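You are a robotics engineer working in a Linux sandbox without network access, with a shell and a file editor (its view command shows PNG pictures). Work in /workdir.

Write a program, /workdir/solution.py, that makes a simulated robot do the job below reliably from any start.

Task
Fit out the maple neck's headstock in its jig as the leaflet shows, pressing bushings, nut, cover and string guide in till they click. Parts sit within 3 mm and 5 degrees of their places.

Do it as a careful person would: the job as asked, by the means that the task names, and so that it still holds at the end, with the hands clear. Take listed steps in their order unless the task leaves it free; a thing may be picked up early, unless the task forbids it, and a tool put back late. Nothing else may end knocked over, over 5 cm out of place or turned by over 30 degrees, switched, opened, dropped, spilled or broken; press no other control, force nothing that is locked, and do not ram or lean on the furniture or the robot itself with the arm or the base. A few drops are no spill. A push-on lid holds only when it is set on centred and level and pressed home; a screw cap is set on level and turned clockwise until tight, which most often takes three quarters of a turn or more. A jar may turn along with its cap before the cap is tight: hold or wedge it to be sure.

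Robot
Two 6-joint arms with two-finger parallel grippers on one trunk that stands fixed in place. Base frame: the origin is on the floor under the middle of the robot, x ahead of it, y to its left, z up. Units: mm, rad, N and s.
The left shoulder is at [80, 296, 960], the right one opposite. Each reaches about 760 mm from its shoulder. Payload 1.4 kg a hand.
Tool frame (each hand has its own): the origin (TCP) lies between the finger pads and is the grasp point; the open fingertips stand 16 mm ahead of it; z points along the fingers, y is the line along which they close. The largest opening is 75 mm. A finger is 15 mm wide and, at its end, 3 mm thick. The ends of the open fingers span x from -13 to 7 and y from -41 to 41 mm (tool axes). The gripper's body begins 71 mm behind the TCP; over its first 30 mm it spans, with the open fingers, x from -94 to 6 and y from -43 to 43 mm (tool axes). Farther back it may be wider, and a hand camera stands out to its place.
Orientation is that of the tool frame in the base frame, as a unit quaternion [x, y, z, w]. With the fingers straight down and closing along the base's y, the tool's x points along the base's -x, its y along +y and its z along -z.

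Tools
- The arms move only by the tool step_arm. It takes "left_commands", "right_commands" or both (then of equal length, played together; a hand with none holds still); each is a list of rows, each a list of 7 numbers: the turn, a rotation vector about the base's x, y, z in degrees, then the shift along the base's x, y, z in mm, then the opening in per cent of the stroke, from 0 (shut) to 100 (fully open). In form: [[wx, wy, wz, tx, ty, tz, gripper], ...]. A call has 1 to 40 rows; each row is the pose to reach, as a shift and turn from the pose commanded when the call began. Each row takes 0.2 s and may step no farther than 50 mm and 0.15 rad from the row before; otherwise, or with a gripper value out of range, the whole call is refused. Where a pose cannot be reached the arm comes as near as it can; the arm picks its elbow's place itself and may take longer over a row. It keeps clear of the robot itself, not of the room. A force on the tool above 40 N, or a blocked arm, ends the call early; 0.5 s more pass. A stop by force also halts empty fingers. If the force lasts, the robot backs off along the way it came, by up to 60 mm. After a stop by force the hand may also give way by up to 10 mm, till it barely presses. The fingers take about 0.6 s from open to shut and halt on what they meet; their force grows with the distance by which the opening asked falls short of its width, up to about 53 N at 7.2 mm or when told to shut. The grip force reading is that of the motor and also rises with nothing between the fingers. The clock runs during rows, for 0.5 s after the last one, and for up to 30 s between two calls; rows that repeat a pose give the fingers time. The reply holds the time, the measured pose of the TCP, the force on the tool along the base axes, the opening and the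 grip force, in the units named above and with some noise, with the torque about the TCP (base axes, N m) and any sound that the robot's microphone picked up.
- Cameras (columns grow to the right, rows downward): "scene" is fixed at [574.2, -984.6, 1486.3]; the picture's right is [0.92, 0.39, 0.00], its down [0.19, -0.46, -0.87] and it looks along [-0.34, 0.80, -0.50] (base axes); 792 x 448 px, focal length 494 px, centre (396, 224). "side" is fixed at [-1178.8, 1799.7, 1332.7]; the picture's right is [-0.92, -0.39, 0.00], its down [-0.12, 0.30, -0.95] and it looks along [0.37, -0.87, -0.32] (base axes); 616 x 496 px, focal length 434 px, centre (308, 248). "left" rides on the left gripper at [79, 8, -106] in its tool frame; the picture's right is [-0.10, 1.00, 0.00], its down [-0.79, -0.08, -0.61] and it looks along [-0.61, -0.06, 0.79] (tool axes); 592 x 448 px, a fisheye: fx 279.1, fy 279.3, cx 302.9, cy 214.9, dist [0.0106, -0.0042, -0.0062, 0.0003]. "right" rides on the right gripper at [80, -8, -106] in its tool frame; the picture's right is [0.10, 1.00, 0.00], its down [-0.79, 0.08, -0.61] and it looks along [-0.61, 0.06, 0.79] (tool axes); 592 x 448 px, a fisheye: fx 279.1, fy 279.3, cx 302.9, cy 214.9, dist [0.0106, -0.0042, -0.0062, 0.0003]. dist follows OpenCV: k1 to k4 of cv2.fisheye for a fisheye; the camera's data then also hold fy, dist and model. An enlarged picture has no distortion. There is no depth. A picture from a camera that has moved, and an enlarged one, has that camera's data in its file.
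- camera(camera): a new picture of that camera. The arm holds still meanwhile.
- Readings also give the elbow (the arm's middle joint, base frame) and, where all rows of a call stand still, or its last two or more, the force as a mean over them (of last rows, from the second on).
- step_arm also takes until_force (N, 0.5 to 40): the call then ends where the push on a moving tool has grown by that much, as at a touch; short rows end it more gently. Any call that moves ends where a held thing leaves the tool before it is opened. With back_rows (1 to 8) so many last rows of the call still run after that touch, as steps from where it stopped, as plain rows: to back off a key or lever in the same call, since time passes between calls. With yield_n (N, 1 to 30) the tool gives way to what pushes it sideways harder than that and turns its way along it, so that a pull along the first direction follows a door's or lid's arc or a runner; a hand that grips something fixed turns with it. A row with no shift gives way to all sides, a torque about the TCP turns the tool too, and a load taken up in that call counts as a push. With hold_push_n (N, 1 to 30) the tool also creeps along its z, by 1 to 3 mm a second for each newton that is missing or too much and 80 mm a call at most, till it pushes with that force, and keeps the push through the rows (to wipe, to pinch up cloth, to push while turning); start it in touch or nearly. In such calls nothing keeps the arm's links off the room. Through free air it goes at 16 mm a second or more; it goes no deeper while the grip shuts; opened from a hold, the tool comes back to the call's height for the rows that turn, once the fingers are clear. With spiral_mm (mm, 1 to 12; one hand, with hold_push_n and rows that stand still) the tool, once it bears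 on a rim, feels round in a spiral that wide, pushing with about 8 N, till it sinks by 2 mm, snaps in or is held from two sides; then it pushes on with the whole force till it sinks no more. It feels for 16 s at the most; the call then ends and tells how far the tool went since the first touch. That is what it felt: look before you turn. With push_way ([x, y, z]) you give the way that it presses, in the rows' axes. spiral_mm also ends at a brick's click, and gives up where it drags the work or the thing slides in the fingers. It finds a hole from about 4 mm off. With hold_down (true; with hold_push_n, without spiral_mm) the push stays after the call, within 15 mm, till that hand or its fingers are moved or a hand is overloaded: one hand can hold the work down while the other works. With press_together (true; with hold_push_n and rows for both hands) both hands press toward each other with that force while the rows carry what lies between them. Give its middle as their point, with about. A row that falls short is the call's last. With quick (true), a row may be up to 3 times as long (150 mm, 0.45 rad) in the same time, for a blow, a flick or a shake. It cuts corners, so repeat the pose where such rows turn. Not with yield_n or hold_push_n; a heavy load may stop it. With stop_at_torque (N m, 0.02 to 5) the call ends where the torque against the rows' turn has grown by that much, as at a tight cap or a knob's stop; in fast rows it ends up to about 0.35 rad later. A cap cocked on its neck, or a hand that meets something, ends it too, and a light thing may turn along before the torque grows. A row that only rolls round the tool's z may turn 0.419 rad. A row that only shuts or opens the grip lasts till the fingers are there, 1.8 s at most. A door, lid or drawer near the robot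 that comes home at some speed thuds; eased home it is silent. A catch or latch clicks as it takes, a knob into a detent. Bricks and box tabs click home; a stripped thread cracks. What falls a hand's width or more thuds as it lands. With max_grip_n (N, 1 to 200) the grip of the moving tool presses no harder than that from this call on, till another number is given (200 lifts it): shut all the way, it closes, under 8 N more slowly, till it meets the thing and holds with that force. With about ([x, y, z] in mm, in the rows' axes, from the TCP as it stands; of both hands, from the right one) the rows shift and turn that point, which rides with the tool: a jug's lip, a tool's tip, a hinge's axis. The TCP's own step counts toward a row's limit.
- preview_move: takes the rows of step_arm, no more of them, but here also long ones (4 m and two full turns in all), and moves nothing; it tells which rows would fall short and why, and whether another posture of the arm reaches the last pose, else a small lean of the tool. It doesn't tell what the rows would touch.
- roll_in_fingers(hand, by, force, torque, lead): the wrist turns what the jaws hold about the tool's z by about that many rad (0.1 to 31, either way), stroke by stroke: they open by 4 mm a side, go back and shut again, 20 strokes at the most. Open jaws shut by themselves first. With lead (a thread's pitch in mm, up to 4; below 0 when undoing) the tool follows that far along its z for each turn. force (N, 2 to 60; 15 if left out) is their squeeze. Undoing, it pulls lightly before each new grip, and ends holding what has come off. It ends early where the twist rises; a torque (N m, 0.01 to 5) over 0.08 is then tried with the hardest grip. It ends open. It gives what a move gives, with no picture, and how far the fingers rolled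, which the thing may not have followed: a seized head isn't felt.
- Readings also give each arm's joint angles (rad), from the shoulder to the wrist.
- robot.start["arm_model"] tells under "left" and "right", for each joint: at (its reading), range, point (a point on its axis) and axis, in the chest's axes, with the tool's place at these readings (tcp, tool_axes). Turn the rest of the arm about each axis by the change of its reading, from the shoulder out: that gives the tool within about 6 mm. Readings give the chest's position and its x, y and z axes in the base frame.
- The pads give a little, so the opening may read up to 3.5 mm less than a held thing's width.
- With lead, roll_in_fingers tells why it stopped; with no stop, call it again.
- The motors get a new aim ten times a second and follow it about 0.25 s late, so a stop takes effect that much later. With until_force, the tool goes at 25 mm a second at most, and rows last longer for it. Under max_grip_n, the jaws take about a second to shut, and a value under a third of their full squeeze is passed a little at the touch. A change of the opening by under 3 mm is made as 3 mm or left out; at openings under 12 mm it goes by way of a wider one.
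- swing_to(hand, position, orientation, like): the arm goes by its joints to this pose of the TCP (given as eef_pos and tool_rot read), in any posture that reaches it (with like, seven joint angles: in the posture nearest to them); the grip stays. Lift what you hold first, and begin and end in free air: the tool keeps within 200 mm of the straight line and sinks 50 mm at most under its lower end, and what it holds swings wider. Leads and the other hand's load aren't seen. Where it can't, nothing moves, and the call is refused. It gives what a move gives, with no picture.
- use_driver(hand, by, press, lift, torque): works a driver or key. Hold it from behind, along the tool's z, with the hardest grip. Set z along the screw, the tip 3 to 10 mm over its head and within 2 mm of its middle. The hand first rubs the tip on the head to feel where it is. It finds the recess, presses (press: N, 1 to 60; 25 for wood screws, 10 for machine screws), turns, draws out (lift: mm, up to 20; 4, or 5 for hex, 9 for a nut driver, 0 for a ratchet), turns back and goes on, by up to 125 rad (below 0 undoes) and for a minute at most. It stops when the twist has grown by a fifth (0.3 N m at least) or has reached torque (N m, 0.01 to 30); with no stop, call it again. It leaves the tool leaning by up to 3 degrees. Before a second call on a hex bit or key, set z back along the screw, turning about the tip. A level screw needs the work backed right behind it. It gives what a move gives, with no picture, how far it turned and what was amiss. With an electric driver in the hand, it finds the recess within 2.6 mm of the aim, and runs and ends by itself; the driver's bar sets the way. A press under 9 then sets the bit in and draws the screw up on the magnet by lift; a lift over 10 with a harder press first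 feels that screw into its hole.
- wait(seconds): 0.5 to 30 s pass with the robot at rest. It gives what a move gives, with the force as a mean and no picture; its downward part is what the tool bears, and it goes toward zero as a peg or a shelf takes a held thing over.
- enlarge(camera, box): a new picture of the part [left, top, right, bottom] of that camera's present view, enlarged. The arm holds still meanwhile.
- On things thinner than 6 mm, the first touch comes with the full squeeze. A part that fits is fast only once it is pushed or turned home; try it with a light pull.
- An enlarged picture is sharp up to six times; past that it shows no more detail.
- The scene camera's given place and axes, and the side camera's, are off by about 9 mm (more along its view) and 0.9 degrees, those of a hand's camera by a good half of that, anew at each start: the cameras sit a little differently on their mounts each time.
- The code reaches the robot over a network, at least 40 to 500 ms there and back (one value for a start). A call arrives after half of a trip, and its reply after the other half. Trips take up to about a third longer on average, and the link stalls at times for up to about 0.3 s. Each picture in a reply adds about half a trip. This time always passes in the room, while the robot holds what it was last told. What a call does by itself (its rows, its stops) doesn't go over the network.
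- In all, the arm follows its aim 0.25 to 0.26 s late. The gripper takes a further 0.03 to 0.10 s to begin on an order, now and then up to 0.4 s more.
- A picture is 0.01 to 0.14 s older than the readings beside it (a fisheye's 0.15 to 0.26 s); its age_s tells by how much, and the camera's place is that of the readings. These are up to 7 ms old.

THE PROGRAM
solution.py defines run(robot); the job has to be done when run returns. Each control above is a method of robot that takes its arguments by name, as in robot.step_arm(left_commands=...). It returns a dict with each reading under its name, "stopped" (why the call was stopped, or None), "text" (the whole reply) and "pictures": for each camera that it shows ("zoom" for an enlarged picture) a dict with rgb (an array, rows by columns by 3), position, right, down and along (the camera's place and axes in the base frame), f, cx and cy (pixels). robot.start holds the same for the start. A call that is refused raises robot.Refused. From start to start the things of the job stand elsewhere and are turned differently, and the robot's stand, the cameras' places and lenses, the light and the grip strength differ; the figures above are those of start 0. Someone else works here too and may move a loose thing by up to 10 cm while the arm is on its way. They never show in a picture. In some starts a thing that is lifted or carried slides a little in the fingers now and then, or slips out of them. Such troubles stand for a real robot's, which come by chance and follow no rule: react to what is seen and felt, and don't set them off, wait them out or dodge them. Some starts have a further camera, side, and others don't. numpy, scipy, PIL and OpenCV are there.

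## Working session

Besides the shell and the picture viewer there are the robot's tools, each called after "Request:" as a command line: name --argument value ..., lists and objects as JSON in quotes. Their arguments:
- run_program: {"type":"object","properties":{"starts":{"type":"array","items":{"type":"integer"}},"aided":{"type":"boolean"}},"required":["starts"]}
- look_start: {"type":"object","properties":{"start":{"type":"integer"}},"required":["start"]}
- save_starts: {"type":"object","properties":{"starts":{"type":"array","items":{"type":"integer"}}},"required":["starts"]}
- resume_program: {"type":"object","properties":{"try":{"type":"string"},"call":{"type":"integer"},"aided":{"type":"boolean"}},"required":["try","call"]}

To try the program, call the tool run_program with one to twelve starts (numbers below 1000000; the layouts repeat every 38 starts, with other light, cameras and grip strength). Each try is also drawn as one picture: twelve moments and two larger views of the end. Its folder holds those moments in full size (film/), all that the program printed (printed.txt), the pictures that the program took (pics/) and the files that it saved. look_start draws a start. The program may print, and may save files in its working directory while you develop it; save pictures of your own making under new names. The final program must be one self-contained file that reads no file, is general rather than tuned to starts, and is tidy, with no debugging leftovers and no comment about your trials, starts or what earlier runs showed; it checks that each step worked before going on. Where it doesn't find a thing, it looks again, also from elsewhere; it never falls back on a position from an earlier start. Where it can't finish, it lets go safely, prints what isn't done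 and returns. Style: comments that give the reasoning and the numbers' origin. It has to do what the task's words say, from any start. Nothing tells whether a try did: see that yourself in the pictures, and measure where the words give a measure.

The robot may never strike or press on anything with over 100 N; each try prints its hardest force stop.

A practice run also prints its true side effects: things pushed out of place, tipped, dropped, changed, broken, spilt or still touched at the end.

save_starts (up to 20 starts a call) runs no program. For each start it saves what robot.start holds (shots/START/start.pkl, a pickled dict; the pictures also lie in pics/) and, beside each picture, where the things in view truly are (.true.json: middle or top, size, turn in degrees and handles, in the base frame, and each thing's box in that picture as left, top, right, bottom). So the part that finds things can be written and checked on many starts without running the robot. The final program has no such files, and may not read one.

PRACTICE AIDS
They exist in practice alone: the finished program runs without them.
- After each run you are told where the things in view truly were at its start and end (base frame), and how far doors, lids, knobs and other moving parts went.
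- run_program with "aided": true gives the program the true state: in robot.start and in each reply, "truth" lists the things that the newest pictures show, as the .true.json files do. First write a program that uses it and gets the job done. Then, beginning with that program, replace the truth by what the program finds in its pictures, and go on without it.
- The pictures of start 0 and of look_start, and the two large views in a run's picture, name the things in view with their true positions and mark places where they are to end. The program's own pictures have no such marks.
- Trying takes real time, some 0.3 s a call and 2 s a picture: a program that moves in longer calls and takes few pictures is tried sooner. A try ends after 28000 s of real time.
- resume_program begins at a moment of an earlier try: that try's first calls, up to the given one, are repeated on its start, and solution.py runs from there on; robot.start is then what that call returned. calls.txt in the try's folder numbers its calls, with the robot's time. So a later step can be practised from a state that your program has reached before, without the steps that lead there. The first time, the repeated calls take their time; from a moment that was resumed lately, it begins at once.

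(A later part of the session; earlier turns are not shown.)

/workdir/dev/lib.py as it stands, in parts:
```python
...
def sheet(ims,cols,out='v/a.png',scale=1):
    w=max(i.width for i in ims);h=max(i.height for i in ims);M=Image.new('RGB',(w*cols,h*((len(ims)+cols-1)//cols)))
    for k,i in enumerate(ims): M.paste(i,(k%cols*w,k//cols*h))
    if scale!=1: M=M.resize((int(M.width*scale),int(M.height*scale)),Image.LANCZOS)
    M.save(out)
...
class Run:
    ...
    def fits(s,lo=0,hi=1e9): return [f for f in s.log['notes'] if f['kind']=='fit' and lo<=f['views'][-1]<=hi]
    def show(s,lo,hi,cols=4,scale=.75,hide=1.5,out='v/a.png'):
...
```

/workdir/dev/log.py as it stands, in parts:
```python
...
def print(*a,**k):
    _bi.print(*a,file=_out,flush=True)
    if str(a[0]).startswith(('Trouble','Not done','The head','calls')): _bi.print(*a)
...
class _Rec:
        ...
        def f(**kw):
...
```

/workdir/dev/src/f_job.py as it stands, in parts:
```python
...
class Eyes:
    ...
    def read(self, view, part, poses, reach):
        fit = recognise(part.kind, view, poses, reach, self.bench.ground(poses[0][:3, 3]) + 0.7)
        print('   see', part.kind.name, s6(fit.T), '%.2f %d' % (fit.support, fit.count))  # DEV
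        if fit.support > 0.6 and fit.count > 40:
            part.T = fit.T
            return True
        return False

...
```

```bash
cd /workdir && cat > dev/mis.py <<'E'
import sys,glob
d=glob.glob('/workdir/runs/'+sys.argv[1])[0];a,b=int(sys.argv[2]),int(sys.argv[3]);mx=int(sys.argv[4]) if len(sys.argv)>4 else 99
L=open(d+'/dev.txt').read().split('\n');last=-1;k=0
for i,l in enumerate(L):
    if 'MISHAP' in l:
        k+=1
        if k>mx: break
        for j in range(max(last+1,i-a),min(len(L),i+b+1)): print(j,L[j][:170]);last=j
        print('--')
E
python3 dev/mis.py 047_start8 14 10; python3 dev/mis.py 047_start41 8 22;  python3 dev/mis.py 047_start10 12 14
```

```text
264    press 25 [  0.68  -0.22 -12.21] False tilt 0
265    press 30 [ -0.08   0.05 -15.31] False tilt 0
266    line [ 1.12 -0.7  -0.19 -0.07  0.17  0.03] 1.00 104
267    land 3 [-0.38 -0.06  0.26] [ 0.71  0.22 -0.41]
268    press 9 [-0.16 -0.01 -8.23] False tilt 0
269    press 14 [ 0.15 -0.11 -9.22] False tilt 0
270    press 19 [  0.35  -0.19 -10.61] False tilt 0
271    press 25 [  0.45   0.42 -11.8 ] False tilt 0
272    press 30 [  0.25   0.41 -13.79] False tilt 0
273    line [ 0.69 -1.15 -0.1  -0.07  0.21  0.05] 1.00 95
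274    seated bushing [ 0.32 -0.13  0.01  0.    0.04  0.  ] 0.00 61
275    line [ 0.71 -0.79 -0.05 -0.07  0.1   0.  ] 0.99 222
276    line [ 0.77 -0.97 -0.62 -0.05  0.11 -0.03] 1.00 185
277    seated bushing [-0.17  0.39 -0.59 -0.12 -0.08  0.  ] 0.09 115
278 MISHAP the bushing is not home
279    see bushing [ 487.14 -305.43  780.49   -0.     -0.      0.01] 0.15 133
280 scan right [ 484.58 -301.43  740.  ] 26
281    see bushing [ 642.95 -158.85  740.6     8.54   -0.45   -0.04] 0.32 167
282    see bushing [ 660.3  -113.    740.46    3.22    5.6    -0.  ] 0.23 181
283    see bushing [ 659.45 -310.41  740.     -0.01    0.01   -0.02] 0.39 155
284    see bushing [667.91 -64.43 740.76  -1.15 -11.36  -0.04] 0.23 169
285    see bushing [ 661.05 -259.89  740.55   -0.65   -4.1    -0.16] 0.42 110
286    see bushing [ 458.73 -494.29  740.      0.     -0.01    0.01] 0.22 152
287    see bushing [ 427.47 -309.04  740.      0.01    0.01    0.02] 0.24 176
288    see bushing [ 429.31 -269.01  740.     -0.01    0.      0.05] 0.25 176
--
218    #298 heard: snap
219    press 19 [-4.17  0.32 -8.48] True tilt 30
220    line [ 0.49 -0.9  -0.12 -0.21  0.14 -0.09] 0.98 144
221    seated bushing [ 0.01 -0.31 -0.07 -0.11  0.38  0.  ] 1.00 50
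222 move bushing [521.5  169.6  751.8   -0.01  -0.02   0.35] cost 2.12 left [399.02  -7.44 739.4    0.     0.   -60.  ] False tilt 5
223    see bushing [521.19 169.55 751.8   -0.02   0.09   0.31] 0.99 156
224    land 7 [-0.01  0.56 -0.08] [ 0.69 -1.35  0.2 ]
225    grip [-0.13  0.54  0.09] 10.7
226 MISHAP the bushing is not in the fingers
227 Trouble with the bushings: the bushing is not in the fingers.
228 Traceback (most recent call last):
229   File "solution.py", line 1544, in install
230     if not self.pick(arm, part, grasp):
231            ~~~~~~~~~^^^^^^^^^^^^^^^^^^
232   File "solution.py", line 1305, in pick
233     self.check_hold(arm, kind)
234     ~~~~~~~~~~~~~~~^^^^^^^^^^^
235   File "solution.py", line 1312, in check_hold
236     raise Failure(f'the {kind.name} is not in the fingers')
237 <run_path>.Failure: the bushing is not in the fingers
238 
239 During handling of the above exception, another exception occurred:
240 
241 Traceback (most recent call last):
242   File "solution.py", line 1931, in run
243     steps[0][1]()
244     ~~~~~~~~~~~^^
245   File "solution.py", line 1920, in <lambda>
246     ('the bushings', lambda: self.fit_on_neck(BUSHINGS)),
247                              ~~~~~~~~~~~~~~~~^^^^^^^^^^
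248   File "solution.py", line 1896, in fit_on_neck
--
406    seated nut [-0.41  0.09 -0.09 -0.08  0.22 -0.19] 0.99 96
407    line [-0.38  0.91 -0.04 -0.12 -0.11 -0.13] 0.99 134
408    line [-0.16  1.76 -0.01  0.02  0.08 -0.1 ] 1.00 123
409    seated nut [ 0.    0.17 -0.42 -0.06  0.03 -0.08] 0.96 192
410 == checkpoint 5 call 643
411 move truss rod cover [466.02 167.34 747.79  -0.02  -0.02  -0.35] cost 3.51 left [351.72 -30.91 739.45   0.     0.     0.  ] False tilt 5
412    see truss rod cover [466.14 167.75 747.77  -0.01   0.11  -0.18] 1.00 186
413    land 3 [-0.67  0.5   0.3 ] [-0.07  0.93 -0.49]
414    grip [ 0.64  0.5  -0.36] 28.9
415    held [ 0.85  0.1  -0.11  0.    0.29  0.11] 1.00 104
416 move truss rod cover [350.23 -30.55 739.45   0.     0.     0.  ] cost 2.23 right [ 567.49 -124.79  777.01    0.15   -0.05    0.26] True tilt 25
417    see truss rod cover [348.46 -28.82 739.45  -0.    -0.    -0.31] 0.30 187
418 MISHAP the truss rod cover is no longer where it was
419 scan right [344.79 -31.57 740.  ] 14
420    see truss rod cover [ 351.54  -29.61  740.84  -16.49    2.77 -178.34] 0.49 186
421    see truss rod cover [ 534.48 -190.71  741.24   -8.31   -2.76   87.99] 0.39 171
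422    see truss rod cover [ 538.   -225.93  740.      0.      0.    152.13] 0.19 161
423    see truss rod cover [528.73 132.51 740.     0.     0.     0.21] 0.45 111
424    see truss rod cover [558.51   3.53 797.9   -4.54 -19.41  -5.16] 0.55 187
425    see truss rod cover [559.05 -59.99 796.93   0.09  -0.    -0.49] 0.58 163
426    see truss rod cover [132.18 230.86 740.     0.     0.     0.1 ] 0.27 186
427    see truss rod cover [204.45 -10.04 740.    -0.     0.   132.4 ] 0.27 130
428    see truss rod cover [558.93 217.23 797.52   0.05  -0.09  89.79] 0.53 173
429    see truss rod cover [450.28  84.5  740.    -0.01   0.01   0.62] 0.19 187
430 scan right [466.81 -60.55 740.  ] 23
431    see truss rod cover [353.57 -30.89 741.64  -6.08  14.16  -2.23] 0.53 187
432    see truss rod cover [ 521.03 -109.4   785.04  -11.76   -0.01  156.87] 0.14 139
--
433    see truss rod cover [589.15  56.22 750.64   0.73  -6.6  -92.11] 0.59 159
434    see truss rod cover [ 532.11 -230.88  741.23    0.03   10.09   85.43] 0.47 187
435    see truss rod cover [ 534.42 -190.1   741.05  -16.4     4.21 -175.3 ] 0.37 186
436    see truss rod cover [607.43 157.71 740.9    4.37 -10.06  87.57] 0.56 186
437    see truss rod cover [564.01 -28.94 796.96   0.22   0.07  -0.25] 0.75 186
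438 move truss rod cover [564.01 -28.94 796.96   0.22   0.07  -0.25] cost 2.51 right [ 567.49 -124.79  777.01    0.15   -0.05    0.26] True tilt 30
439    see truss rod cover [562.95 -28.46 796.89   0.22  -0.02   0.04] 0.83 163
440    land 4 [-0.72 -0.36  0.64] [0.56 1.36 1.04]
441    grip [ 0.32 -0.36 -0.91] 0.0
442 MISHAP the truss rod cover is not in the fingers
443 scan right [558.98 -26.41 740.  ] 28
444    see truss rod cover [319.72 200.85 740.    -0.     0.     0.98] 0.00 186
445    see truss rod cover [755.1  -45.74 740.92   4.61   5.18  -6.21] 0.61 198
446 move truss rod cover [755.1  -45.74 740.92   4.61   5.18  -6.21] cost inf right [ 567.49 -124.79  777.01    0.15   -0.05    0.26] True tilt 50
447 Trouble with the truss rod cover: the truss rod cover lies where the hands cannot take it.
448 Traceback (most recent call last):
449   File "solution.py", line 1931, in run
450     steps[0][1]()
451     ~~~~~~~~~~~^^
452   File "solution.py", line 1922, in <lambda>
453     ('the truss rod cover', lambda: self.fit_on_neck(COVERS)),
454                                     ~~~~~~~~~~~~~~~~^^^^^^^^
455   File "solution.py", line 1896, in fit_on_neck
456     self.fill(kind, self.bench.neck, seats, np.mean(seats, 0)[:3, 3])
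--
```

```bash
cd /workdir && python3 dev/mis.py 047_start5 42 16 2; python3 dev/mis.py 047_start38 14 12
```

```text
80    slide  [-0.07 -1.38 -2.75] [ 4.99 -5.93  0.11]
81    right  [-0.39 -1.33 -5.67] [-0.26  0.13  0.04]
82    sink   [ 0.1   0.05 -4.62] [-0.19  0.26 -0.07]
83    line [ 0.31 -0.31  0.19  0.08 -0.03  0.04] 0.96 82
84    seated machine head [-0.23  0.32  0.02  0.01 -0.18 -0.08] 0.87 186
85 move machine head [ 397.67 -166.07  739.99    0.02    0.   -104.21] cost 0.05 right [ 506.72 -205.69  756.61    0.11   -0.03 -178.84] True tilt 5
86    see machine head [ 397.75 -167.07  739.99    0.13   -0.2  -104.19] 0.97 233
87    land 1 [-0.95 -0.45  0.52] [0. 0. 0.]
88    grip [ 0.81  0.61 -0.59] 4.6
89    held [ 1.84 -0.98 -0.31  2.39  4.9  -0.3 ] 0.76 181
90    base [0.43 0.33 0.16 0.14 0.09 0.01] 0.96 157
91    land 6 [ 0.78 -0.18 -2.21] [-1.7 -1.5 -3.5]
92    land   [-1.7   2.27  4.21] [ 5.16  5.96 -0.05]
93    touch  [-1.64  1.6   3.79] [5.37 6.01 0.05]
94    slide  [-1.13  0.67  3.42] [5.66 5.92 0.08]
95    right  [ 2.07 -1.73  4.11] [-0.16 -0.15  0.11]
96    sink   [ 1.64 -0.49  3.24] [-0.01 -0.23  0.1 ]
97    held [-0.23  0.12 -0.21  0.6   2.69  0.19] 0.88 177
98    base [ 0.17  0.09  0.12  0.12  0.14 -0.04] 0.96 156
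99    land 1 [-0.91  0.09 -1.45] [0. 0. 0.]
100    land   [-3.39 -2.37  3.45] [-5.76  5.79 -0.08]
101    touch  [-3.25 -2.02  2.19] [-5.65  5.86 -0.08]
102    slide  [-0.44  1.28  1.66] [-5.27  6.17  0.15]
103    right  [ 3.06  0.56 -0.76] [ 0.21 -0.78 -0.07]
104    sink   [ 1.66 -0.2  -1.04] [-0.09 -0.42 -0.06]
105    held [ 0.01 -0.01 -0.23  0.07  0.26  0.05] 0.88 178
106    base [-0.44  0.38 -0.18  0.22  0.22 -0.09] 0.96 162
107    land 1 [ 0.81 -0.54 -1.43] [0. 0. 0.]
108    land   [ 3.28 -3.03  3.43] [-6.08 -4.96 -0.48]
109    touch  [-4.39 -3.81  4.56] [-6.72 -3.14 -0.38]
110    slide  [-5.43 -1.12  3.13] [-6.15 -3.49 -0.26]
111    right  [-6.97  0.12  3.96] [-0.08  1.94 -0.19]
112    sink   [-5.85 -0.78  3.17] [-0.12  1.29  0.13]
113    held [ 0.07  0.07 -0.2   0.32  2.73  0.38] 0.81 178
114    base [-0.45  0.09 -0.23  0.16  0.27 -0.07] 0.97 149
115    land 2 [-0.2   0.84  0.26] [-1.18 -0.41 -0.68]
116    land   [-2.66  3.32  1.74] [ 5.47  5.77 -0.24]
117    touch  [-2.45  2.23  0.84] [ 5.65  5.59 -0.13]
118    slide  [ 1.27 -0.91 -2.55] [5.81 5.33 0.12]
119    right  [ 1.04 -1.19 -2.35] [ 0.27 -0.06 -0.01]
120    sink   [-0.09 -0.71 -3.05] [ 0.13 -0.01 -0.03]
121    #176 right hand out of reach, approached as far as the arm can: row 6 (row 6: joint 4 at its end (1 is at the shoulder); short by 8.0 mm and 0.0 rad)
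122 MISHAP a move was stopped: out of reach
123    #179 right hand out of reach, approached as far as the arm can: row 2 (row 2: joint 4 at its end (1 is at the shoulder); short by 8.0 mm and 0.0 rad)
124 Trouble with the machine heads: a move was stopped: out of reach.
125 Traceback (most recent call last):
126   File "solution.py", line 1549, in install
127     self.insert(arm, part, base, inv(base.T) @ end)
128     ~~~~~~~~~~~^^^^^^^^^^^^^^^^^^^^^^^^^^^^^^^^^^^^
129   File "solution.py", line 1442, in insert
130     return self.let_go(arm, part)
131            ~~~~~~~~~~~^^^^^^^^^^^
132   File "solution.py", line 1347, in let_go
133     arm.move(raised(arm.tool(), kind.top - kind.tips + 25), 8)
134     ~~~~~~~~^^^^^^^^^^^^^^^^^^^^^^^^^^^^^^^^^^^^^^^^^^^^^^^^^^
135   File "solution.py", line 719, in move
136     self.run(aims + aims[-1:] * 3)
137     ~~~~~~~~^^^^^^^^^^^^^^^^^^^^^^
138   File "solution.py", line 715, in run
--
144   File "solution.py", line 820, in run_arms
145     raise Stopped(f"a move was stopped: {reply['stopped'] or 'out of reach'}")
146 <run_path>.Stopped: a move was stopped: out of reach
147 
148 During handling of the above exception, another exception occurred:
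149 
150 Traceback (most recent call last):
151   File "solution.py", line 1931, in run
152     steps[0][1]()
153     ~~~~~~~~~~~^^
154   File "solution.py", line 1880, in fit_heads
155     self.fill(HEADS, self.bench.jig, HEAD_SEATS, (0, 0, PLATE))
156     ~~~~~~~~~^^^^^^^^^^^^^^^^^^^^^^^^^^^^^^^^^^^^^^^^^^^^^^^^^^
157   File "solution.py", line 1869, in fill
158     self.install(kind, base, seat)
159     ~~~~~~~~~~~~^^^^^^^^^^^^^^^^^^
160   File "solution.py", line 1555, in install
161     self.recover(arm, part, goal)
162     ~~~~~~~~~~~~^^^^^^^^^^^^^^^^^
163   File "solution.py", line 1572, in recover
164     arm.move(raised(arm.tool(), 30), 8)
165     ~~~~~~~~^^^^^^^^^^^^^^^^^^^^^^^^^^^
166   File "solution.py", line 719, in move
167     self.run(aims + aims[-1:] * 3)
168     ~~~~~~~~^^^^^^^^^^^^^^^^^^^^^^
169   File "solution.py", line 715, in run
170     run_arms({self: aims})
171     ~~~~~~~~^^^^^^^^^^^^^^
172   File "solution.py", line 1979, in run_arms
173     try: return _run_arms(plans,**k)
174                 ~~~~~~~~~^^^^^^^^^^^
175   File "solution.py", line 820, in run_arms
176     raise Stopped(f"a move was stopped: {reply['stopped'] or 'out of reach'}")
177 <run_path>.Stopped: a move was stopped: out of reach
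178    #182 right hand out of reach, approached as far as the arm can: row 2 (row 2: joint 4 at its end (1 is at the shoulder); short by 11.0 mm and 0.0 rad)
179 move machine head [ 465.73   -6.89  739.99    0.1     0.08 -173.18] cost 0.07 right [ 506.72 -205.69  756.61    0.11   -0.03 -178.84] True tilt 10
180    see machine head [ 465.37   -8.46  739.97    0.2    -0.06 -173.28] 0.95 239
181    land 1 [-0.4  -1.18  0.4 ] [0. 0. 0.]
182    grip [ 0.72 -0.95 -0.53] 4.6
183    held [-0.16  0.21 -0.08 -0.32 -0.4   0.55] 0.81 155
184    base [ 0.16  0.58 -1.14  0.1   0.13  0.07] 0.92 172
185    land 14 [ -8.23  -1.2  -32.67] [-3.5 -3.5 -3.5]
186 MISHAP the right hand is kept from its place
187    held [ 0.04 -0.15 -0.02  0.39  0.37 -0.07] 0.97 182
188 move machine head [467.01 -97.57 739.98   0.11   0.01 -75.64] cost 0.09 right [ 506.72 -205.69  756.61    0.11   -0.03 -178.84] True tilt 5
189    see machine head [466.84 -98.76 739.94   0.03   0.03 -75.56] 0.97 234
190    land 3 [ 1.35 -0.79  1.87] [ 0.04  0.76 -1.18]
191    grip [ 0.24 -1.51 -1.9 ] 4.6
192    held [ 0.38 -0.22 -0.02  0.82  1.71  4.97] 0.86 160
193    base [ 0.21  0.46 -1.    0.07  0.19 -0.08] 0.88 204
194    land 14 [ -3.01  -2.88 -30.75] [-3.5 -3.5 -3.5]
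195 MISHAP the right hand is kept from its place
196    held [-0.09 -0.04  0.06  0.04 -0.49  5.85] 0.99 179
197 move machine head [ 412.72 -274.89  739.52    0.      0.    120.  ] cost 0.03 right [ 506.72 -205.69  756.61    0.11   -0.03 -178.84] True tilt 5
198    see machine head [ 412.72 -274.99  739.58    0.05    0.06  119.77] 0.95 221
199    land 1 [0.31 0.51 0.97] [0. 0. 0.]
200    grip [-0.09  0.59 -0.97] 4.6
201    held [-0.1  -0.19  0.26 -0.63  1.52 -1.22] 0.89 160
202    base [ 0.1   0.17 -1.72 -0.09  0.03 -0.1 ] 0.87 130
--
123    touch  [-2.07  3.48 -2.41] [ 5.77  5.41 -0.07]
124    slide  [-0.56 -0.1  -3.73] [ 5.43  5.56 -0.05]
125    right  [ 0.72 -1.86 -6.44] [-0.05  0.25  0.12]
126    sink   [-0.22 -0.11 -6.51] [ 0.21  0.21 -0.07]
127    line [-0.39  0.31  0.56 -0.03  0.    0.07] 0.96 162
128    seated machine head [-0.02 -0.29 -0.18 -0.12 -0.25  0.16] 0.93 195
129 move machine head [ 690.92 -218.83  739.99   -0.01    0.05  -83.29] cost 3.07 right [ 592.92 -182.    756.76    0.08   -0.02 -179.05] True tilt 50
130    see machine head [ 691.79 -219.59  739.85   -0.1    -0.15  -84.1 ] 0.76 221
131    land 1 [0.84 0.33 1.82] [0. 0. 0.]
132    grip [-1.96 -0.23 -0.51] 4.5
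133    held [-0.21  0.01 -0.13 -0.2  -2.74 -4.84] 0.27 208
134    SLID [ 0.39  0.53 -1.53 -4.16 -1.23 -3.65] 0.28 218
135    base [-0.38  0.76 -0.2   0.07  0.06  0.04] 0.81 146
136    land 14 [-1.15  0.25 -7.27] [-3.42  1.56 -3.5 ]
137 MISHAP the right hand is kept from its place
138    held [-1.22  3.75 -0.01 -1.42  3.27 -1.46] 0.25 212
139    SLID [ -0.06   0.38  -8.2    1.03  -2.4  -11.56] 0.30 222
140 move machine head [ 526.32 -225.7   739.71    0.      0.    165.  ] cost 0.50 right [ 592.92 -182.    756.76    0.08   -0.02 -179.05] True tilt 25
141    see machine head [ 529.84 -234.8   739.71    0.      0.    173.22] 0.07 233
142 MISHAP the machine head is no longer where it was
143 scan right [ 524.57 -226.77  740.  ] 32
144    see machine head [ 618.19 -473.12  740.      0.01   -0.01  -90.53] 0.17 220
145    see machine head [ 573.71 -454.41  740.     -0.03   -0.01  -81.35] 0.21 237
146    see machine head [ 531.98 -244.77  739.99    0.2    -0.08 -164.04] 0.87 232
147 move machine head [ 531.98 -244.77  739.99    0.2    -0.08 -164.04] cost 0.51 right [ 592.92 -182.    756.76    0.08   -0.02 -179.05] True tilt 25
148    see machine head [ 532.   -244.45  739.91    0.02   -0.07 -164.08] 0.90 240
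149    land 6 [-0.75  0.04 -1.51] [-0.7  -0.2   1.45]
--
150    grip [1.29 0.25 1.06] 4.5
151    held [ 0.24  0.09  0.04 -0.54  0.27  0.14] 0.75 171
152    base [-0.28 -0.03 -0.41 -0.05 -0.    0.09] 0.99 124
153    land 2 [0.31 0.13 0.05] [ 0.7  -0.44  1.11]
154    land   [-2.17  2.6   1.95] [5.58 5.48 0.01]
--
```

```bash
cd /workdir && cat > dev/q.py <<'E'
exec(open('/workdir/dev/lib.py').read())
def calls(r,lo,hi):
    for n in range(lo,hi+1):
        name,kw,rep=r.log['calls'][n-1]
        side='left' if any('left' in str(k)+str(v if isinstance(v,str) else '') for k,v in kw.items()) else 'right'
        if name in('camera','enlarge'): print(n,name,side);continue
        rows=kw.get(side+'_commands',[])
        print(n,name,side,len(rows),'g%.0f'%rows[-1][6] if rows else '',np.array(rep.get(side+'_eef_pos',0)),'w',rep.get(side+'_width'),'q',np.array(rep.get(side+'_joint angles',0)),rep.get('heard') or '',(rep.get('stopped') or '')[:60])
def truth(r,n,name):
    t=r.log['calls'][n-1][2].get('truth') or []
    return [x for x in t if name in x['name']]
E
python3 - <<'E'
exec(open('/workdir/dev/q.py').read())
r=Run('runs/047_start41')
calls(r,299,322)
r.show(303,335,cols=3,scale=.8)
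for v in r.info:
    if 300<=v<=312: print(v,[ (np.round(x['middle'],1),np.round(x['size'],1)) for x in truth(r,v,'bushing')])
E
```

```text
299 step_arm right 5 g11 [ 641.8 -212.5  811.5] w 8.0 q [0.18 1.1  0.   0.87 0.65 1.8  0.39]  
300 step_arm right 7 g11 [ 643.3 -212.1  842. ] w 8.0 q [0.18 1.08 0.   0.78 0.76 1.78 0.39]  
301 step_arm right 1 g32 [ 646.1 -211.1  850.3] w 23.9 q [0.18 1.08 0.   0.75 0.77 1.78 0.38]  
302 enlarge right
303 step_arm right 21 g32 [ 308.  -401.   953.9] w 23.9 q [-0.33  0.11  0.    1.81  1.19  1.57 -0.34]  
304 step_arm left 20 g32 [531.9 161.7 804.3] w 24.1 q [0.26 1.06 0.   0.92 1.04 1.62 0.5 ]  
305 enlarge left
306 step_arm left 5 g32 [530.9 160.9 783.5] w 24.1 q [0.26 1.08 0.   0.95 0.98 1.61 0.49]  
307 step_arm left 5 g32 [530.6 164.  774. ] w 24.1 q [0.25 1.1  0.   0.97 0.96 1.61 0.49]  
308 step_arm left 5 g32 [531.6 162.8 773.5] w 24.1 q [0.26 1.11 0.   0.95 0.97 1.62 0.49]  
309 step_arm left 5 g32 [533.3 160.3 777.5] w 24.1 q [0.26 1.1  0.   0.94 0.97 1.62 0.5 ]  
310 step_arm left 5 g32 [533.2 161.8 777.3] w 24.1 q [0.26 1.1  0.   0.95 0.97 1.62 0.49]  
311 step_arm left 5 g32 [533.4 161.7 776.4] w 24.1 q [0.26 1.1  0.   0.94 0.97 1.61 0.49]  
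312 step_arm left 5 g32 [530.3 162.2 771.5] w 24.1 q [0.26 1.11 0.   0.95 0.96 1.61 0.49]  
313 step_arm left 5 g32 [532.1 161.3 775. ] w 24.1 q [0.26 1.1  0.   0.95 0.96 1.61 0.49]  
314 step_arm left 1 g0 [531.8 162.2 774.8] w 10.7 q [0.26 1.1  0.   0.95 0.96 1.62 0.49]  
315 step_arm left 9 g0 [533.8 162.  800.9] w 10.7 q [0.26 1.07 0.   0.91 1.03 1.62 0.49]  
316 step_arm left 17 g0 [431.5 133.9 775.7] w 10.7 q [0.38 0.75 0.   1.61 0.66 1.62 0.61]  
317 step_arm left 7 g0 [430.5 134.  761.6] w 10.7 q [0.38 0.78 0.   1.63 0.62 1.62 0.61]  
318 step_arm left 1 g36 [429.1 134.3 759. ] w 26.7 q [0.38 0.79 0.   1.63 0.62 1.63 0.61]  
319 step_arm left 23 g36 [312.5 402.7 954.8] w 26.7 q [-0.33  0.11  0.    1.8   1.17  1.58 -0.36]  
320 step_arm left 17 g32 [512.5 363.4 803.9] w 23.7 q [-0.1   0.88  0.    1.25  0.89  1.52 -0.65]  
321 enlarge left
322 step_arm left 5 g32 [510.  363.8 780.7] w 23.7 q [-0.1   0.91  0.    1.3   0.81  1.53 -0.64]  Traceback (most recent call last):
  File "<stdin>", line 6, in <module>
KeyError: 'middle'
```

View /workdir/v/a.png

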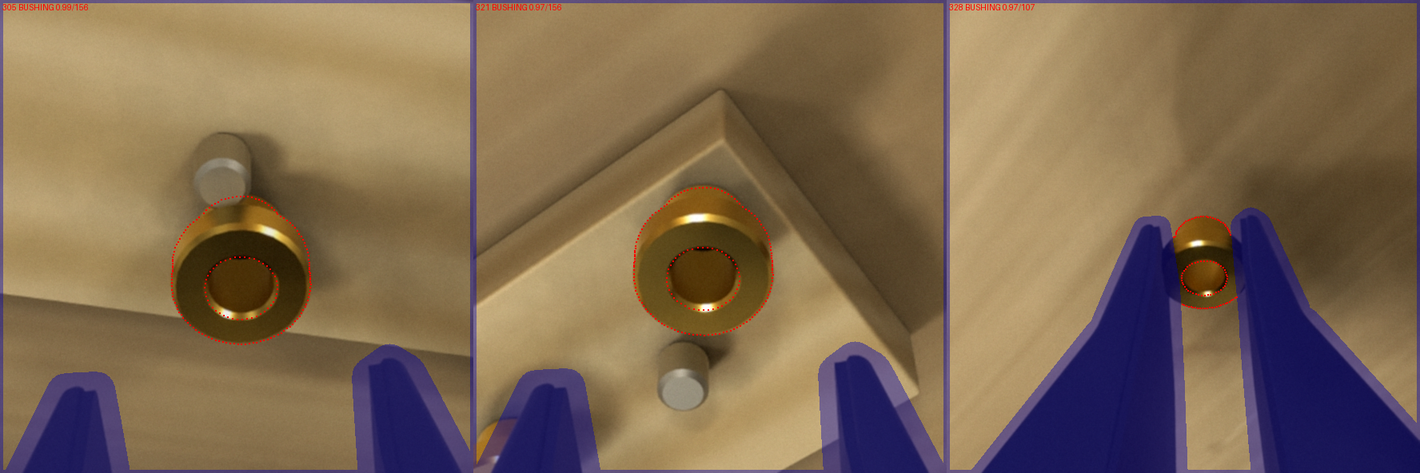

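```bash
cd /workdir && python3 - <<'E'
exec(open('/workdir/dev/q.py').read())
r=Run('runs/047_start41')
for n in range(303,322):
    rep=r.log['calls'][n-1][2]
    t=rep.get('truth')
    if t: print(n,[{k:v for k,v in x.items() if k not in('box',)} for x in t if 'bushing' in x['name']][:3])
print(r.log['calls'][313][2]['text'])
E
ls runs/047_start41 runs/047_start41/film
```

```text
303 [{'name': 'gold bushing', 'centre': [512.0, 363.0, 757.0], 'size': [14.0, 14.0, 11.0], 'yaw': -92.0, 'tilt': 0, 'foot_top_z': [752.0, 763.0]}, {'name': 'gold bushing', 'centre': [523.0, 327.0, 757.0], 'size': [14.0, 14.0, 11.0], 'yaw': -98.0, 'tilt': 0, 'foot_top_z': [752.0, 763.0]}, {'name': 'gold bushing', 'centre': [530.0, 295.0, 757.0], 'size': [14.0, 14.0, 11.0], 'yaw': -95.0, 'tilt': 0, 'foot_top_z': [752.0, 763.0]}]
304 [{'name': 'gold bushing', 'centre': [512.0, 363.0, 757.0], 'size': [14.0, 14.0, 11.0], 'yaw': -92.0, 'tilt': 0, 'foot_top_z': [752.0, 763.0]}, {'name': 'gold bushing', 'centre': [523.0, 327.0, 757.0], 'size': [14.0, 14.0, 11.0], 'yaw': -98.0, 'tilt': 0, 'foot_top_z': [752.0, 763.0]}, {'name': 'gold bushing', 'centre': [530.0, 295.0, 757.0], 'size': [14.0, 14.0, 11.0], 'yaw': -95.0, 'tilt': 0, 'foot_top_z': [752.0, 763.0]}]
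305 [{'name': 'gold bushing', 'centre': [512.0, 363.0, 757.0], 'size': [14.0, 14.0, 11.0], 'yaw': -92.0, 'tilt': 0, 'foot_top_z': [752.0, 763.0]}, {'name': 'gold bushing', 'centre': [523.0, 327.0, 757.0], 'size': [14.0, 14.0, 11.0], 'yaw': -98.0, 'tilt': 0, 'foot_top_z': [752.0, 763.0]}, {'name': 'gold bushing', 'centre': [530.0, 295.0, 757.0], 'size': [14.0, 14.0, 11.0], 'yaw': -95.0, 'tilt': 0, 'foot_top_z': [752.0, 763.0]}]
306 [{'name': 'gold bushing', 'centre': [512.0, 363.0, 757.0], 'size': [14.0, 14.0, 11.0], 'yaw': -92.0, 'tilt': 0, 'foot_top_z': [752.0, 763.0]}, {'name': 'gold bushing', 'centre': [523.0, 327.0, 757.0], 'size': [14.0, 14.0, 11.0], 'yaw': -98.0, 'tilt': 0, 'foot_top_z': [752.0, 763.0]}, {'name': 'gold bushing', 'centre': [530.0, 295.0, 757.0], 'size': [14.0, 14.0, 11.0], 'yaw': -95.0, 'tilt': 0, 'foot_top_z': [752.0, 763.0]}]
307 [{'name': 'gold bushing', 'centre': [512.0, 363.0, 757.0], 'size': [14.0, 14.0, 11.0], 'yaw': -92.0, 'tilt': 0, 'foot_top_z': [752.0, 763.0]}, {'name': 'gold bushing', 'centre': [523.0, 327.0, 757.0], 'size': [14.0, 14.0, 11.0], 'yaw': -98.0, 'tilt': 0, 'foot_top_z': [752.0, 763.0]}, {'name': 'gold bushing', 'centre': [530.0, 295.0, 757.0], 'size': [14.0, 14.0, 11.0], 'yaw': -95.0, 'tilt': 0, 'foot_top_z': [752.0, 763.0]}]
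308 [{'name': 'gold bushing', 'centre': [512.0, 363.0, 757.0], 'size': [14.0, 14.0, 11.0], 'yaw': -92.0, 'tilt': 0, 'foot_top_z': [752.0, 763.0]}, {'name': 'gold bushing', 'centre': [523.0, 327.0, 757.0], 'size': [14.0, 14.0, 11.0], 'yaw': -98.0, 'tilt': 0, 'foot_top_z': [752.0, 763.0]}, {'name': 'gold bushing', 'centre': [530.0, 295.0, 757.0], 'size': [14.0, 14.0, 11.0], 'yaw': -95.0, 'tilt': 0, 'foot_top_z': [752.0, 763.0]}]
309 [{'name': 'gold bushing', 'centre': [512.0, 363.0, 757.0], 'size': [14.0, 14.0, 11.0], 'yaw': -92.0, 'tilt': 0, 'foot_top_z': [752.0, 763.0]}, {'name': 'gold bushing', 'centre': [523.0, 327.0, 757.0], 'size': [14.0, 14.0, 11.0], 'yaw': -98.0, 'tilt': 0, 'foot_top_z': [752.0, 763.0]}, {'name': 'gold bushing', 'centre': [530.0, 295.0, 757.0], 'size': [14.0, 14.0, 11.0], 'yaw': -95.0, 'tilt': 0, 'foot_top_z': [752.0, 763.0]}]
310 [{'name': 'gold bushing', 'centre': [512.0, 363.0, 757.0], 'size': [14.0, 14.0, 11.0], 'yaw': -92.0, 'tilt': 0, 'foot_top_z': [752.0, 763.0]}, {'name': 'gold bushing', 'centre': [523.0, 327.0, 757.0], 'size': [14.0, 14.0, 11.0], 'yaw': -98.0, 'tilt': 0, 'foot_top_z': [752.0, 763.0]}, {'name': 'gold bushing', 'centre': [530.0, 295.0, 757.0], 'size': [14.0, 14.0, 11.0], 'yaw': -95.0, 'tilt': 0, 'foot_top_z': [752.0, 763.0]}]
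311 [{'name': 'gold bushing', 'centre': [512.0, 363.0, 757.0], 'size': [14.0, 14.0, 11.0], 'yaw': -92.0, 'tilt': 0, 'foot_top_z': [752.0, 763.0]}, {'name': 'gold bushing', 'centre': [523.0, 327.0, 757.0], 'size': [14.0, 14.0, 11.0], 'yaw': -98.0, 'tilt': 0, 'foot_top_z': [752.0, 763.0]}, {'name': 'gold bushing', 'centre': [530.0, 295.0, 757.0], 'size': [14.0, 14.0, 11.0], 'yaw': -95.0, 'tilt': 0, 'foot_top_z': [752.0, 763.0]}]
312 [{'name': 'gold bushing', 'centre': [512.0, 363.0, 757.0], 'size': [14.0, 14.0, 11.0], 'yaw': -92.0, 'tilt': 0, 'foot_top_z': [752.0, 763.0]}, {'name': 'gold bushing', 'centre': [523.0, 327.0, 757.0], 'size': [14.0, 14.0, 11.0], 'yaw': -98.0, 'tilt': 0, 'foot_top_z': [752.0, 763.0]}, {'name': 'gold bushing', 'centre': [530.0, 295.0, 757.0], 'size': [14.0, 14.0, 11.0], 'yaw': -95.0, 'tilt': 0, 'foot_top_z': [752.0, 763.0]}]
313 [{'name': 'gold bushing', 'centre': [512.0, 363.0, 757.0], 'size': [14.0, 14.0, 11.0], 'yaw': -92.0, 'tilt': 0, 'foot_top_z': [752.0, 763.0]}, {'name': 'gold bushing', 'centre': [523.0, 327.0, 757.0], 'size': [14.0, 14.0, 11.0], 'yaw': -98.0, 'tilt': 0, 'foot_top_z': [752.0, 763.0]}, {'name': 'gold bushing', 'centre': [530.0, 295.0, 757.0], 'size': [14.0, 14.0, 11.0], 'yaw': -95.0, 'tilt': 0, 'foot_top_z': [752.0, 763.0]}]
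314 [{'name': 'gold bushing', 'centre': [512.0, 363.0, 757.0], 'size': [14.0, 14.0, 11.0], 'yaw': -92.0, 'tilt': 0, 'foot_top_z': [752.0, 763.0]}, {'name': 'gold bushing', 'centre': [523.0, 327.0, 757.0], 'size': [14.0, 14.0, 11.0], 'yaw': -98.0, 'tilt': 0, 'foot_top_z': [752.0, 763.0]}, {'name': 'gold bushing', 'centre': [530.0, 295.0, 757.0], 'size': [14.0, 14.0, 11.0], 'yaw': -95.0, 'tilt': 0, 'foot_top_z': [752.0, 763.0]}]
315 [{'name': 'gold bushing', 'centre': [512.0, 363.0, 757.0], 'size': [14.0, 14.0, 11.0], 'yaw': -92.0, 'tilt': 0, 'foot_top_z': [752.0, 763.0]}, {'name': 'gold bushing', 'centre': [523.0, 327.0, 757.0], 'size': [14.0, 14.0, 11.0], 'yaw': -98.0, 'tilt': 0, 'foot_top_z': [752.0, 763.0]}, {'name': 'gold bushing', 'centre': [530.0, 295.0, 757.0], 'size': [14.0, 14.0, 11.0], 'yaw': -95.0, 'tilt': 0, 'foot_top_z': [752.0, 763.0]}]
316 [{'name': 'gold bushing', 'centre': [512.0, 363.0, 757.0], 'size': [14.0, 14.0, 11.0], 'yaw': -92.0, 'tilt': 0, 'foot_top_z': [752.0, 763.0]}, {'name': 'gold bushing', 'centre': [523.0, 327.0, 757.0], 'size': [14.0, 14.0, 11.0], 'yaw': -98.0, 'tilt': 0, 'foot_top_z': [752.0, 763.0]}, {'name': 'gold bushing', 'centre': [530.0, 295.0, 757.0], 'size': [14.0, 14.0, 11.0], 'yaw': -95.0, 'tilt': 0, 'foot_top_z': [752.0, 763.0]}]
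317 [{'name': 'gold bushing', 'centre': [512.0, 363.0, 757.0], 'size': [14.0, 14.0, 11.0], 'yaw': -92.0, 'tilt': 0, 'foot_top_z': [752.0, 763.0]}, {'name': 'gold bushing', 'centre': [523.0, 327.0, 757.0], 'size': [14.0, 14.0, 11.0], 'yaw': -98.0, 'tilt': 0, 'foot_top_z': [752.0, 763.0]}, {'name': 'gold bushing', 'centre': [530.0, 295.0, 757.0], 'size': [14.0, 14.0, 11.0], 'yaw': -95.0, 'tilt': 0, 'foot_top_z': [752.0, 763.0]}]
318 [{'name': 'gold bushing', 'centre': [512.0, 363.0, 757.0], 'size': [14.0, 14.0, 11.0], 'yaw': -92.0, 'tilt': 0, 'foot_top_z': [752.0, 763.0]}, {'name': 'gold bushing', 'centre': [523.0, 327.0, 757.0], 'size': [14.0, 14.0, 11.0], 'yaw': -98.0, 'tilt': 0, 'foot_top_z': [752.0, 763.0]}, {'name': 'gold bushing', 'centre': [530.0, 295.0, 757.0], 'size': [14.0, 14.0, 11.0], 'yaw': -95.0, 'tilt': 0, 'foot_top_z': [752.0, 763.0]}]
319 [{'name': 'gold bushing', 'centre': [512.0, 363.0, 757.0], 'size': [14.0, 14.0, 11.0], 'yaw': -92.0, 'tilt': 0, 'foot_top_z': [752.0, 763.0]}, {'name': 'gold bushing', 'centre': [523.0, 327.0, 757.0], 'size': [14.0, 14.0, 11.0], 'yaw': -98.0, 'tilt': 0, 'foot_top_z': [752.0, 763.0]}, {'name': 'gold bushing', 'centre': [530.0, 295.0, 757.0], 'size': [14.0, 14.0, 11.0], 'yaw': -95.0, 'tilt': 0, 'foot_top_z': [752.0, 763.0]}]
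320 [{'name': 'gold bushing', 'centre': [512.0, 363.0, 757.0], 'size': [14.0, 14.0, 11.0], 'yaw': -92.0, 'tilt': 0, 'foot_top_z': [752.0, 763.0]}, {'name': 'gold bushing', 'centre': [523.0, 327.0, 757.0], 'size': [14.0, 14.0, 11.0], 'yaw': -98.0, 'tilt': 0, 'foot_top_z': [752.0, 763.0]}, {'name': 'gold bushing', 'centre': [530.0, 295.0, 757.0], 'size': [14.0, 14.0, 11.0], 'yaw': -95.0, 'tilt': 0, 'foot_top_z': [752.0, 763.0]}]
321 [{'name': 'gold bushing', 'centre': [512.0, 363.0, 757.0], 'size': [14.0, 14.0, 11.0], 'yaw': -92.0, 'tilt': 0, 'foot_top_z': [752.0, 763.0]}, {'name': 'gold bushing', 'centre': [523.0, 327.0, 757.0], 'size': [14.0, 14.0, 11.0], 'yaw': -98.0, 'tilt': 0, 'foot_top_z': [752.0, 763.0]}, {'name': 'gold bushing', 'centre': [530.0, 295.0, 757.0], 'size': [14.0, 14.0, 11.0], 'yaw': -95.0, 'tilt': 0, 'foot_top_z': [752.0, 763.0]}]
time_s: 572.1
left_eef_pos: [531.8, 162.2, 774.8]
left_tool_rot: [-0.119, 0.991, 0.0, 0.066]
left_contact_force: [0.9, 0.5, -0.3]
left_mean force: [0.74, 0.12, -0.41]
left_moment: [-0.03, 0.03, 0.01]
left_width: 10.7
left_grasp_force: 54.7
left_joint angles: [0.258, 1.101, 0.0, 0.953, 0.965, 1.62, 0.494]
left_elbow: [307.0, 235.1, 1080.1]
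right_eef_pos: [308.1, -400.5, 954.2]
right_tool_rot: [-0.005, 1.0, -0.007, 0.018]
right_contact_force: [0.0, -0.3, 0.0]
right_mean force: [0.43, -0.32, -0.15]
right_moment: [-0.06, -0.05, 0.0]
right_width: 23.9
right_grasp_force: 0.1
right_joint angles: [-0.33, 0.108, 0.0, 1.808, 1.187, 1.573, -0.339]
right_elbow: [106.1, -316.0, 1222.1]
left joints allow a turn about the tool's z of: [2.618, -1.571]
chest position: [0.1, 0.0, 959.8]
chest axes: [[1.0, 0.0, 0.0], [0.0, 1.0, 0.0], [0.0, 0.0, 1.0]]
runs/047_start41:
calls.txt
ck_1.pkl
ck_2.pkl
ck_3.pkl
dev.txt
film
film.png
log.pkl
pics
printed.txt
solution.py

runs/047_start41/film:
00_0s.png
01_45s.png
02_74s.png
03_125s.png
04_163s.png
05_233s.png
06_294s.png
07_413s.png
08_531s.png
09_737s.png
10_866s.png
11_979s.png
```

```bash
cd /workdir && cat > solution.py <<'E'
def run(robot):
    box=[200,150,420,370]
    robot.enlarge(camera='left',box=box)
    for g in (27,23,20,17,0):
        r=robot.step_arm(left_commands=[[0,0,0,0,0,0,g]]*2);print(g,r['left_width'])
        robot.enlarge(camera='left',box=box)
E
```

```text
(no output)
```

Request:
resume_program --try "047_start41" --call 313

```text
start 41: the program ran to its end; ended at 577 s after 11 calls; force stops 0; side effects: hs bush5 is still touched; picture: runs/048_start41/film.png
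truly, at the start (base frame, mm): fretted maple neck middle [415.0, 17.0, 753.0], turned -91.0 degrees; gold machine head middle [540.0, -34.0, 760.0], turned -6.0 degrees; gold machine head middle [502.0, -92.0, 760.0], turned -88.0 degrees; gold machine head middle [507.0, -155.0, 760.0], turned -99.0 degrees; gold machine head middle [531.0, -198.0, 760.0], turned -89.0 degrees; gold machine head middle [550.0, -254.0, 760.0], turned -53.0 degrees; gold machine head middle [515.0, -380.0, 760.0], turned 90.0 degrees; gold bushing middle [512.0, 363.0, 757.0], turned -92.0 degrees; gold bushing middle [523.0, 327.0, 757.0], turned -98.0 degrees; gold bushing middle [530.0, 295.0, 757.0], turned -95.0 degrees; gold bushing middle [525.0, 239.0, 757.0], turned -89.0 degrees; gold bushing middle [514.0, 202.0, 757.0], turned -95.0 degrees; gold bushing middle [533.0, 168.0, 757.0], turned -83.0 degrees; truss rod cover middle [525.0, 115.0, 753.0], turned -90.0 degrees; white string nut middle [525.0, 37.0, 757.0], turned -90.0 degrees; black lead middle [440.0, -495.0, 743.0]
truly, at the end (base frame, mm): fretted maple neck middle [624.0, 2.0, 784.0], turned -90.0 degrees; gold machine head middle [591.0, -291.0, 777.0], turned 90.0 degrees; gold machine head middle [659.0, -253.0, 777.0], turned -90.0 degrees; gold machine head middle [659.0, -291.0, 777.0], turned -90.0 degrees; gold machine head middle [659.0, -215.0, 777.0], turned -90.0 degrees; gold machine head middle [591.0, -253.0, 777.0], turned 90.0 degrees; gold machine head middle [591.0, -215.0, 777.0], turned 90.0 degrees; gold bushing middle [512.0, 363.0, 757.0], turned -92.0 degrees; gold bushing middle [523.0, 327.0, 757.0], turned -98.0 degrees; gold bushing middle [530.0, 295.0, 757.0], turned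 -95.0 degrees; gold bushing middle [525.0, 239.0, 757.0], turned -89.0 degrees; gold bushing middle [538.0, 164.0, 764.0], turned 119.0 degrees; truss rod cover middle [525.0, 115.0, 753.0], turned -90.0 degrees; silver string guide middle [525.0, 73.0, 753.0], turned -90.0 degrees; white string nut middle [525.0, 37.0, 757.0], turned -90.0 degrees; black lead middle [440.0, -495.0, 743.0]
27 20.2
23 17.0
20 14.1
17 14.1
0 2.9
```

```bash
cd /workdir && python3 - <<'E'
exec(open('/workdir/dev/q.py').read())
fs=sorted(glob.glob('runs/048_start41/pics/*zoom*.png'))[-6:];print(fs)
sheet([Image.open(f) for f in fs],3,scale=.7)
E
```

```text
['runs/048_start41/pics/356_zoom.png', 'runs/048_start41/pics/358_zoom.png', 'runs/048_start41/pics/360_zoom.png', 'runs/048_start41/pics/362_zoom.png', 'runs/048_start41/pics/364_zoom.png', 'runs/048_start41/pics/366_zoom.png']
```

View /workdir/v/a.png

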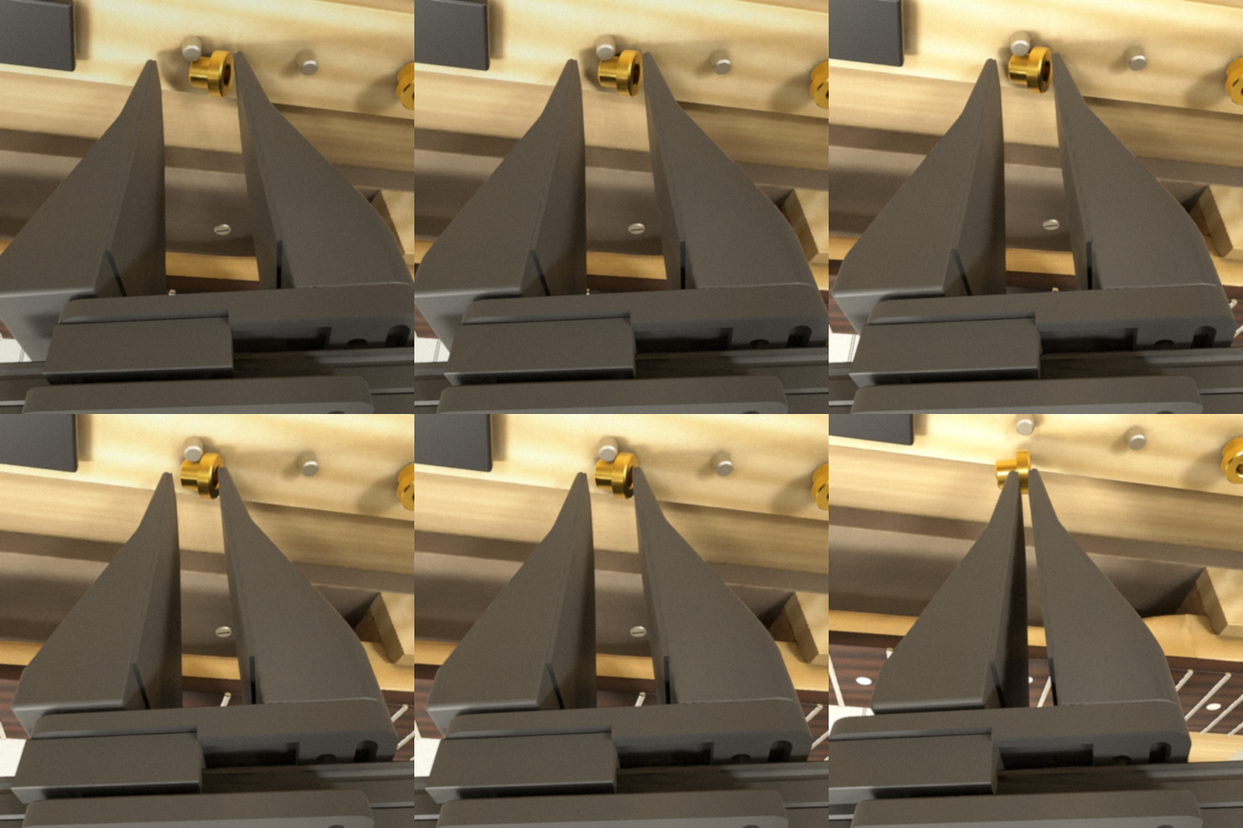

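```bash
cd /workdir && sed -n 212,240p runs/047_start8/dev.txt | cut -c1-150; python3 - <<'E'
exec(open('/workdir/dev/q.py').read())
r=Run('runs/047_start8')
ns=[f['views'][-1] for f in r.fits() if f['shape']=='BUSHING' and f['support']<0.2][:1];print(ns)
vs=[n for n in r.info if n<=ns[0]][-9:];print(vs)
r.show(vs[0],vs[5],cols=3,scale=.75)
E
```

```text
   thread [-0.74 -0.65  1.88 -0.07  0.08 -0.  ]
   line [ 0.55 -0.82 -0.05 -0.11  0.18  0.1 ] 0.99 104
   land 2 [-0.46  0.64  0.6 ] [0.81 0.02 0.43]
   press 9 [ 2.8   0.68 -3.24] False tilt 0
   press 14 [ 2.79  1.04 -4.52] False tilt 0
   press 19 [ 3.1   1.23 -5.61] False tilt 0
   #285 heard: snap
   press 25 [ 3.17  1.34 -8.08] True tilt 0
   line [ 0.37 -0.95 -0.09 -0.07  0.16 -0.07] 0.99 112
   seated bushing [-0.19 -0.09 -0.04  0.22 -0.29 -0.  ] 0.90 60
move bushing [349.85 190.89 751.79   0.    -0.02  -0.05] cost 0.94 right [ 482.16 -304.    778.5     0.1     0.    -15.  ] True tilt 30
   see bushing [351.5  192.29 751.76   0.02  -0.01  -0.05] 0.98 159
   land 4 [-0.41 -0.53 -0.58] [-1.65 -0.62 -2.35]
   grip [ 0.83 -0.26  0.18] 13.0
   held [ 1.69  1.15  0.27 -0.5   0.92 -0.  ] 0.94 126
   base [ 0.18 -0.62 -0.45 -0.09  0.11  0.15] 0.99 83
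   post [-0.71  0.22 -0.01] 0.97 114
   land 4 [ 0.46  0.21 -0.83] [0.52 0.04 1.37]
   land   [ 1.41 -0.32  2.83] [ 0.09 12.09 -0.13]
   touch  [ 0.96 -0.87 -2.21] [-0.09 12.02 -0.3 ]
   slide  [-0.42 -0.68 -1.97] [-0.23 11.91  0.18]
   right  [-11.03  -2.22  -5.6 ] [-0.22  2.06 -0.21]
   sink   [-12.4   -3.27 -14.69] [-1.05  2.85 -0.04]
   thread [-9.29 -2.37  3.72 -0.69  2.08 -0.12]
   thread [-6.97 -1.41  3.83 -0.5   1.4  -0.28]
   thread [-8.31  0.1   3.32 -0.12  1.68  0.13]
   thread [-7.56 -2.02  2.92 -0.19  1.6  -0.1 ]
   line [ 0.43 -0.78 -0.34 -0.13  0.22  0.  ] 1.00 105
   land 1 [ 0.07  0.92 -0.43] [0. 0. 0.]
[392]
[289, 291, 300, 317, 331, 346, 362, 377, 392]
```

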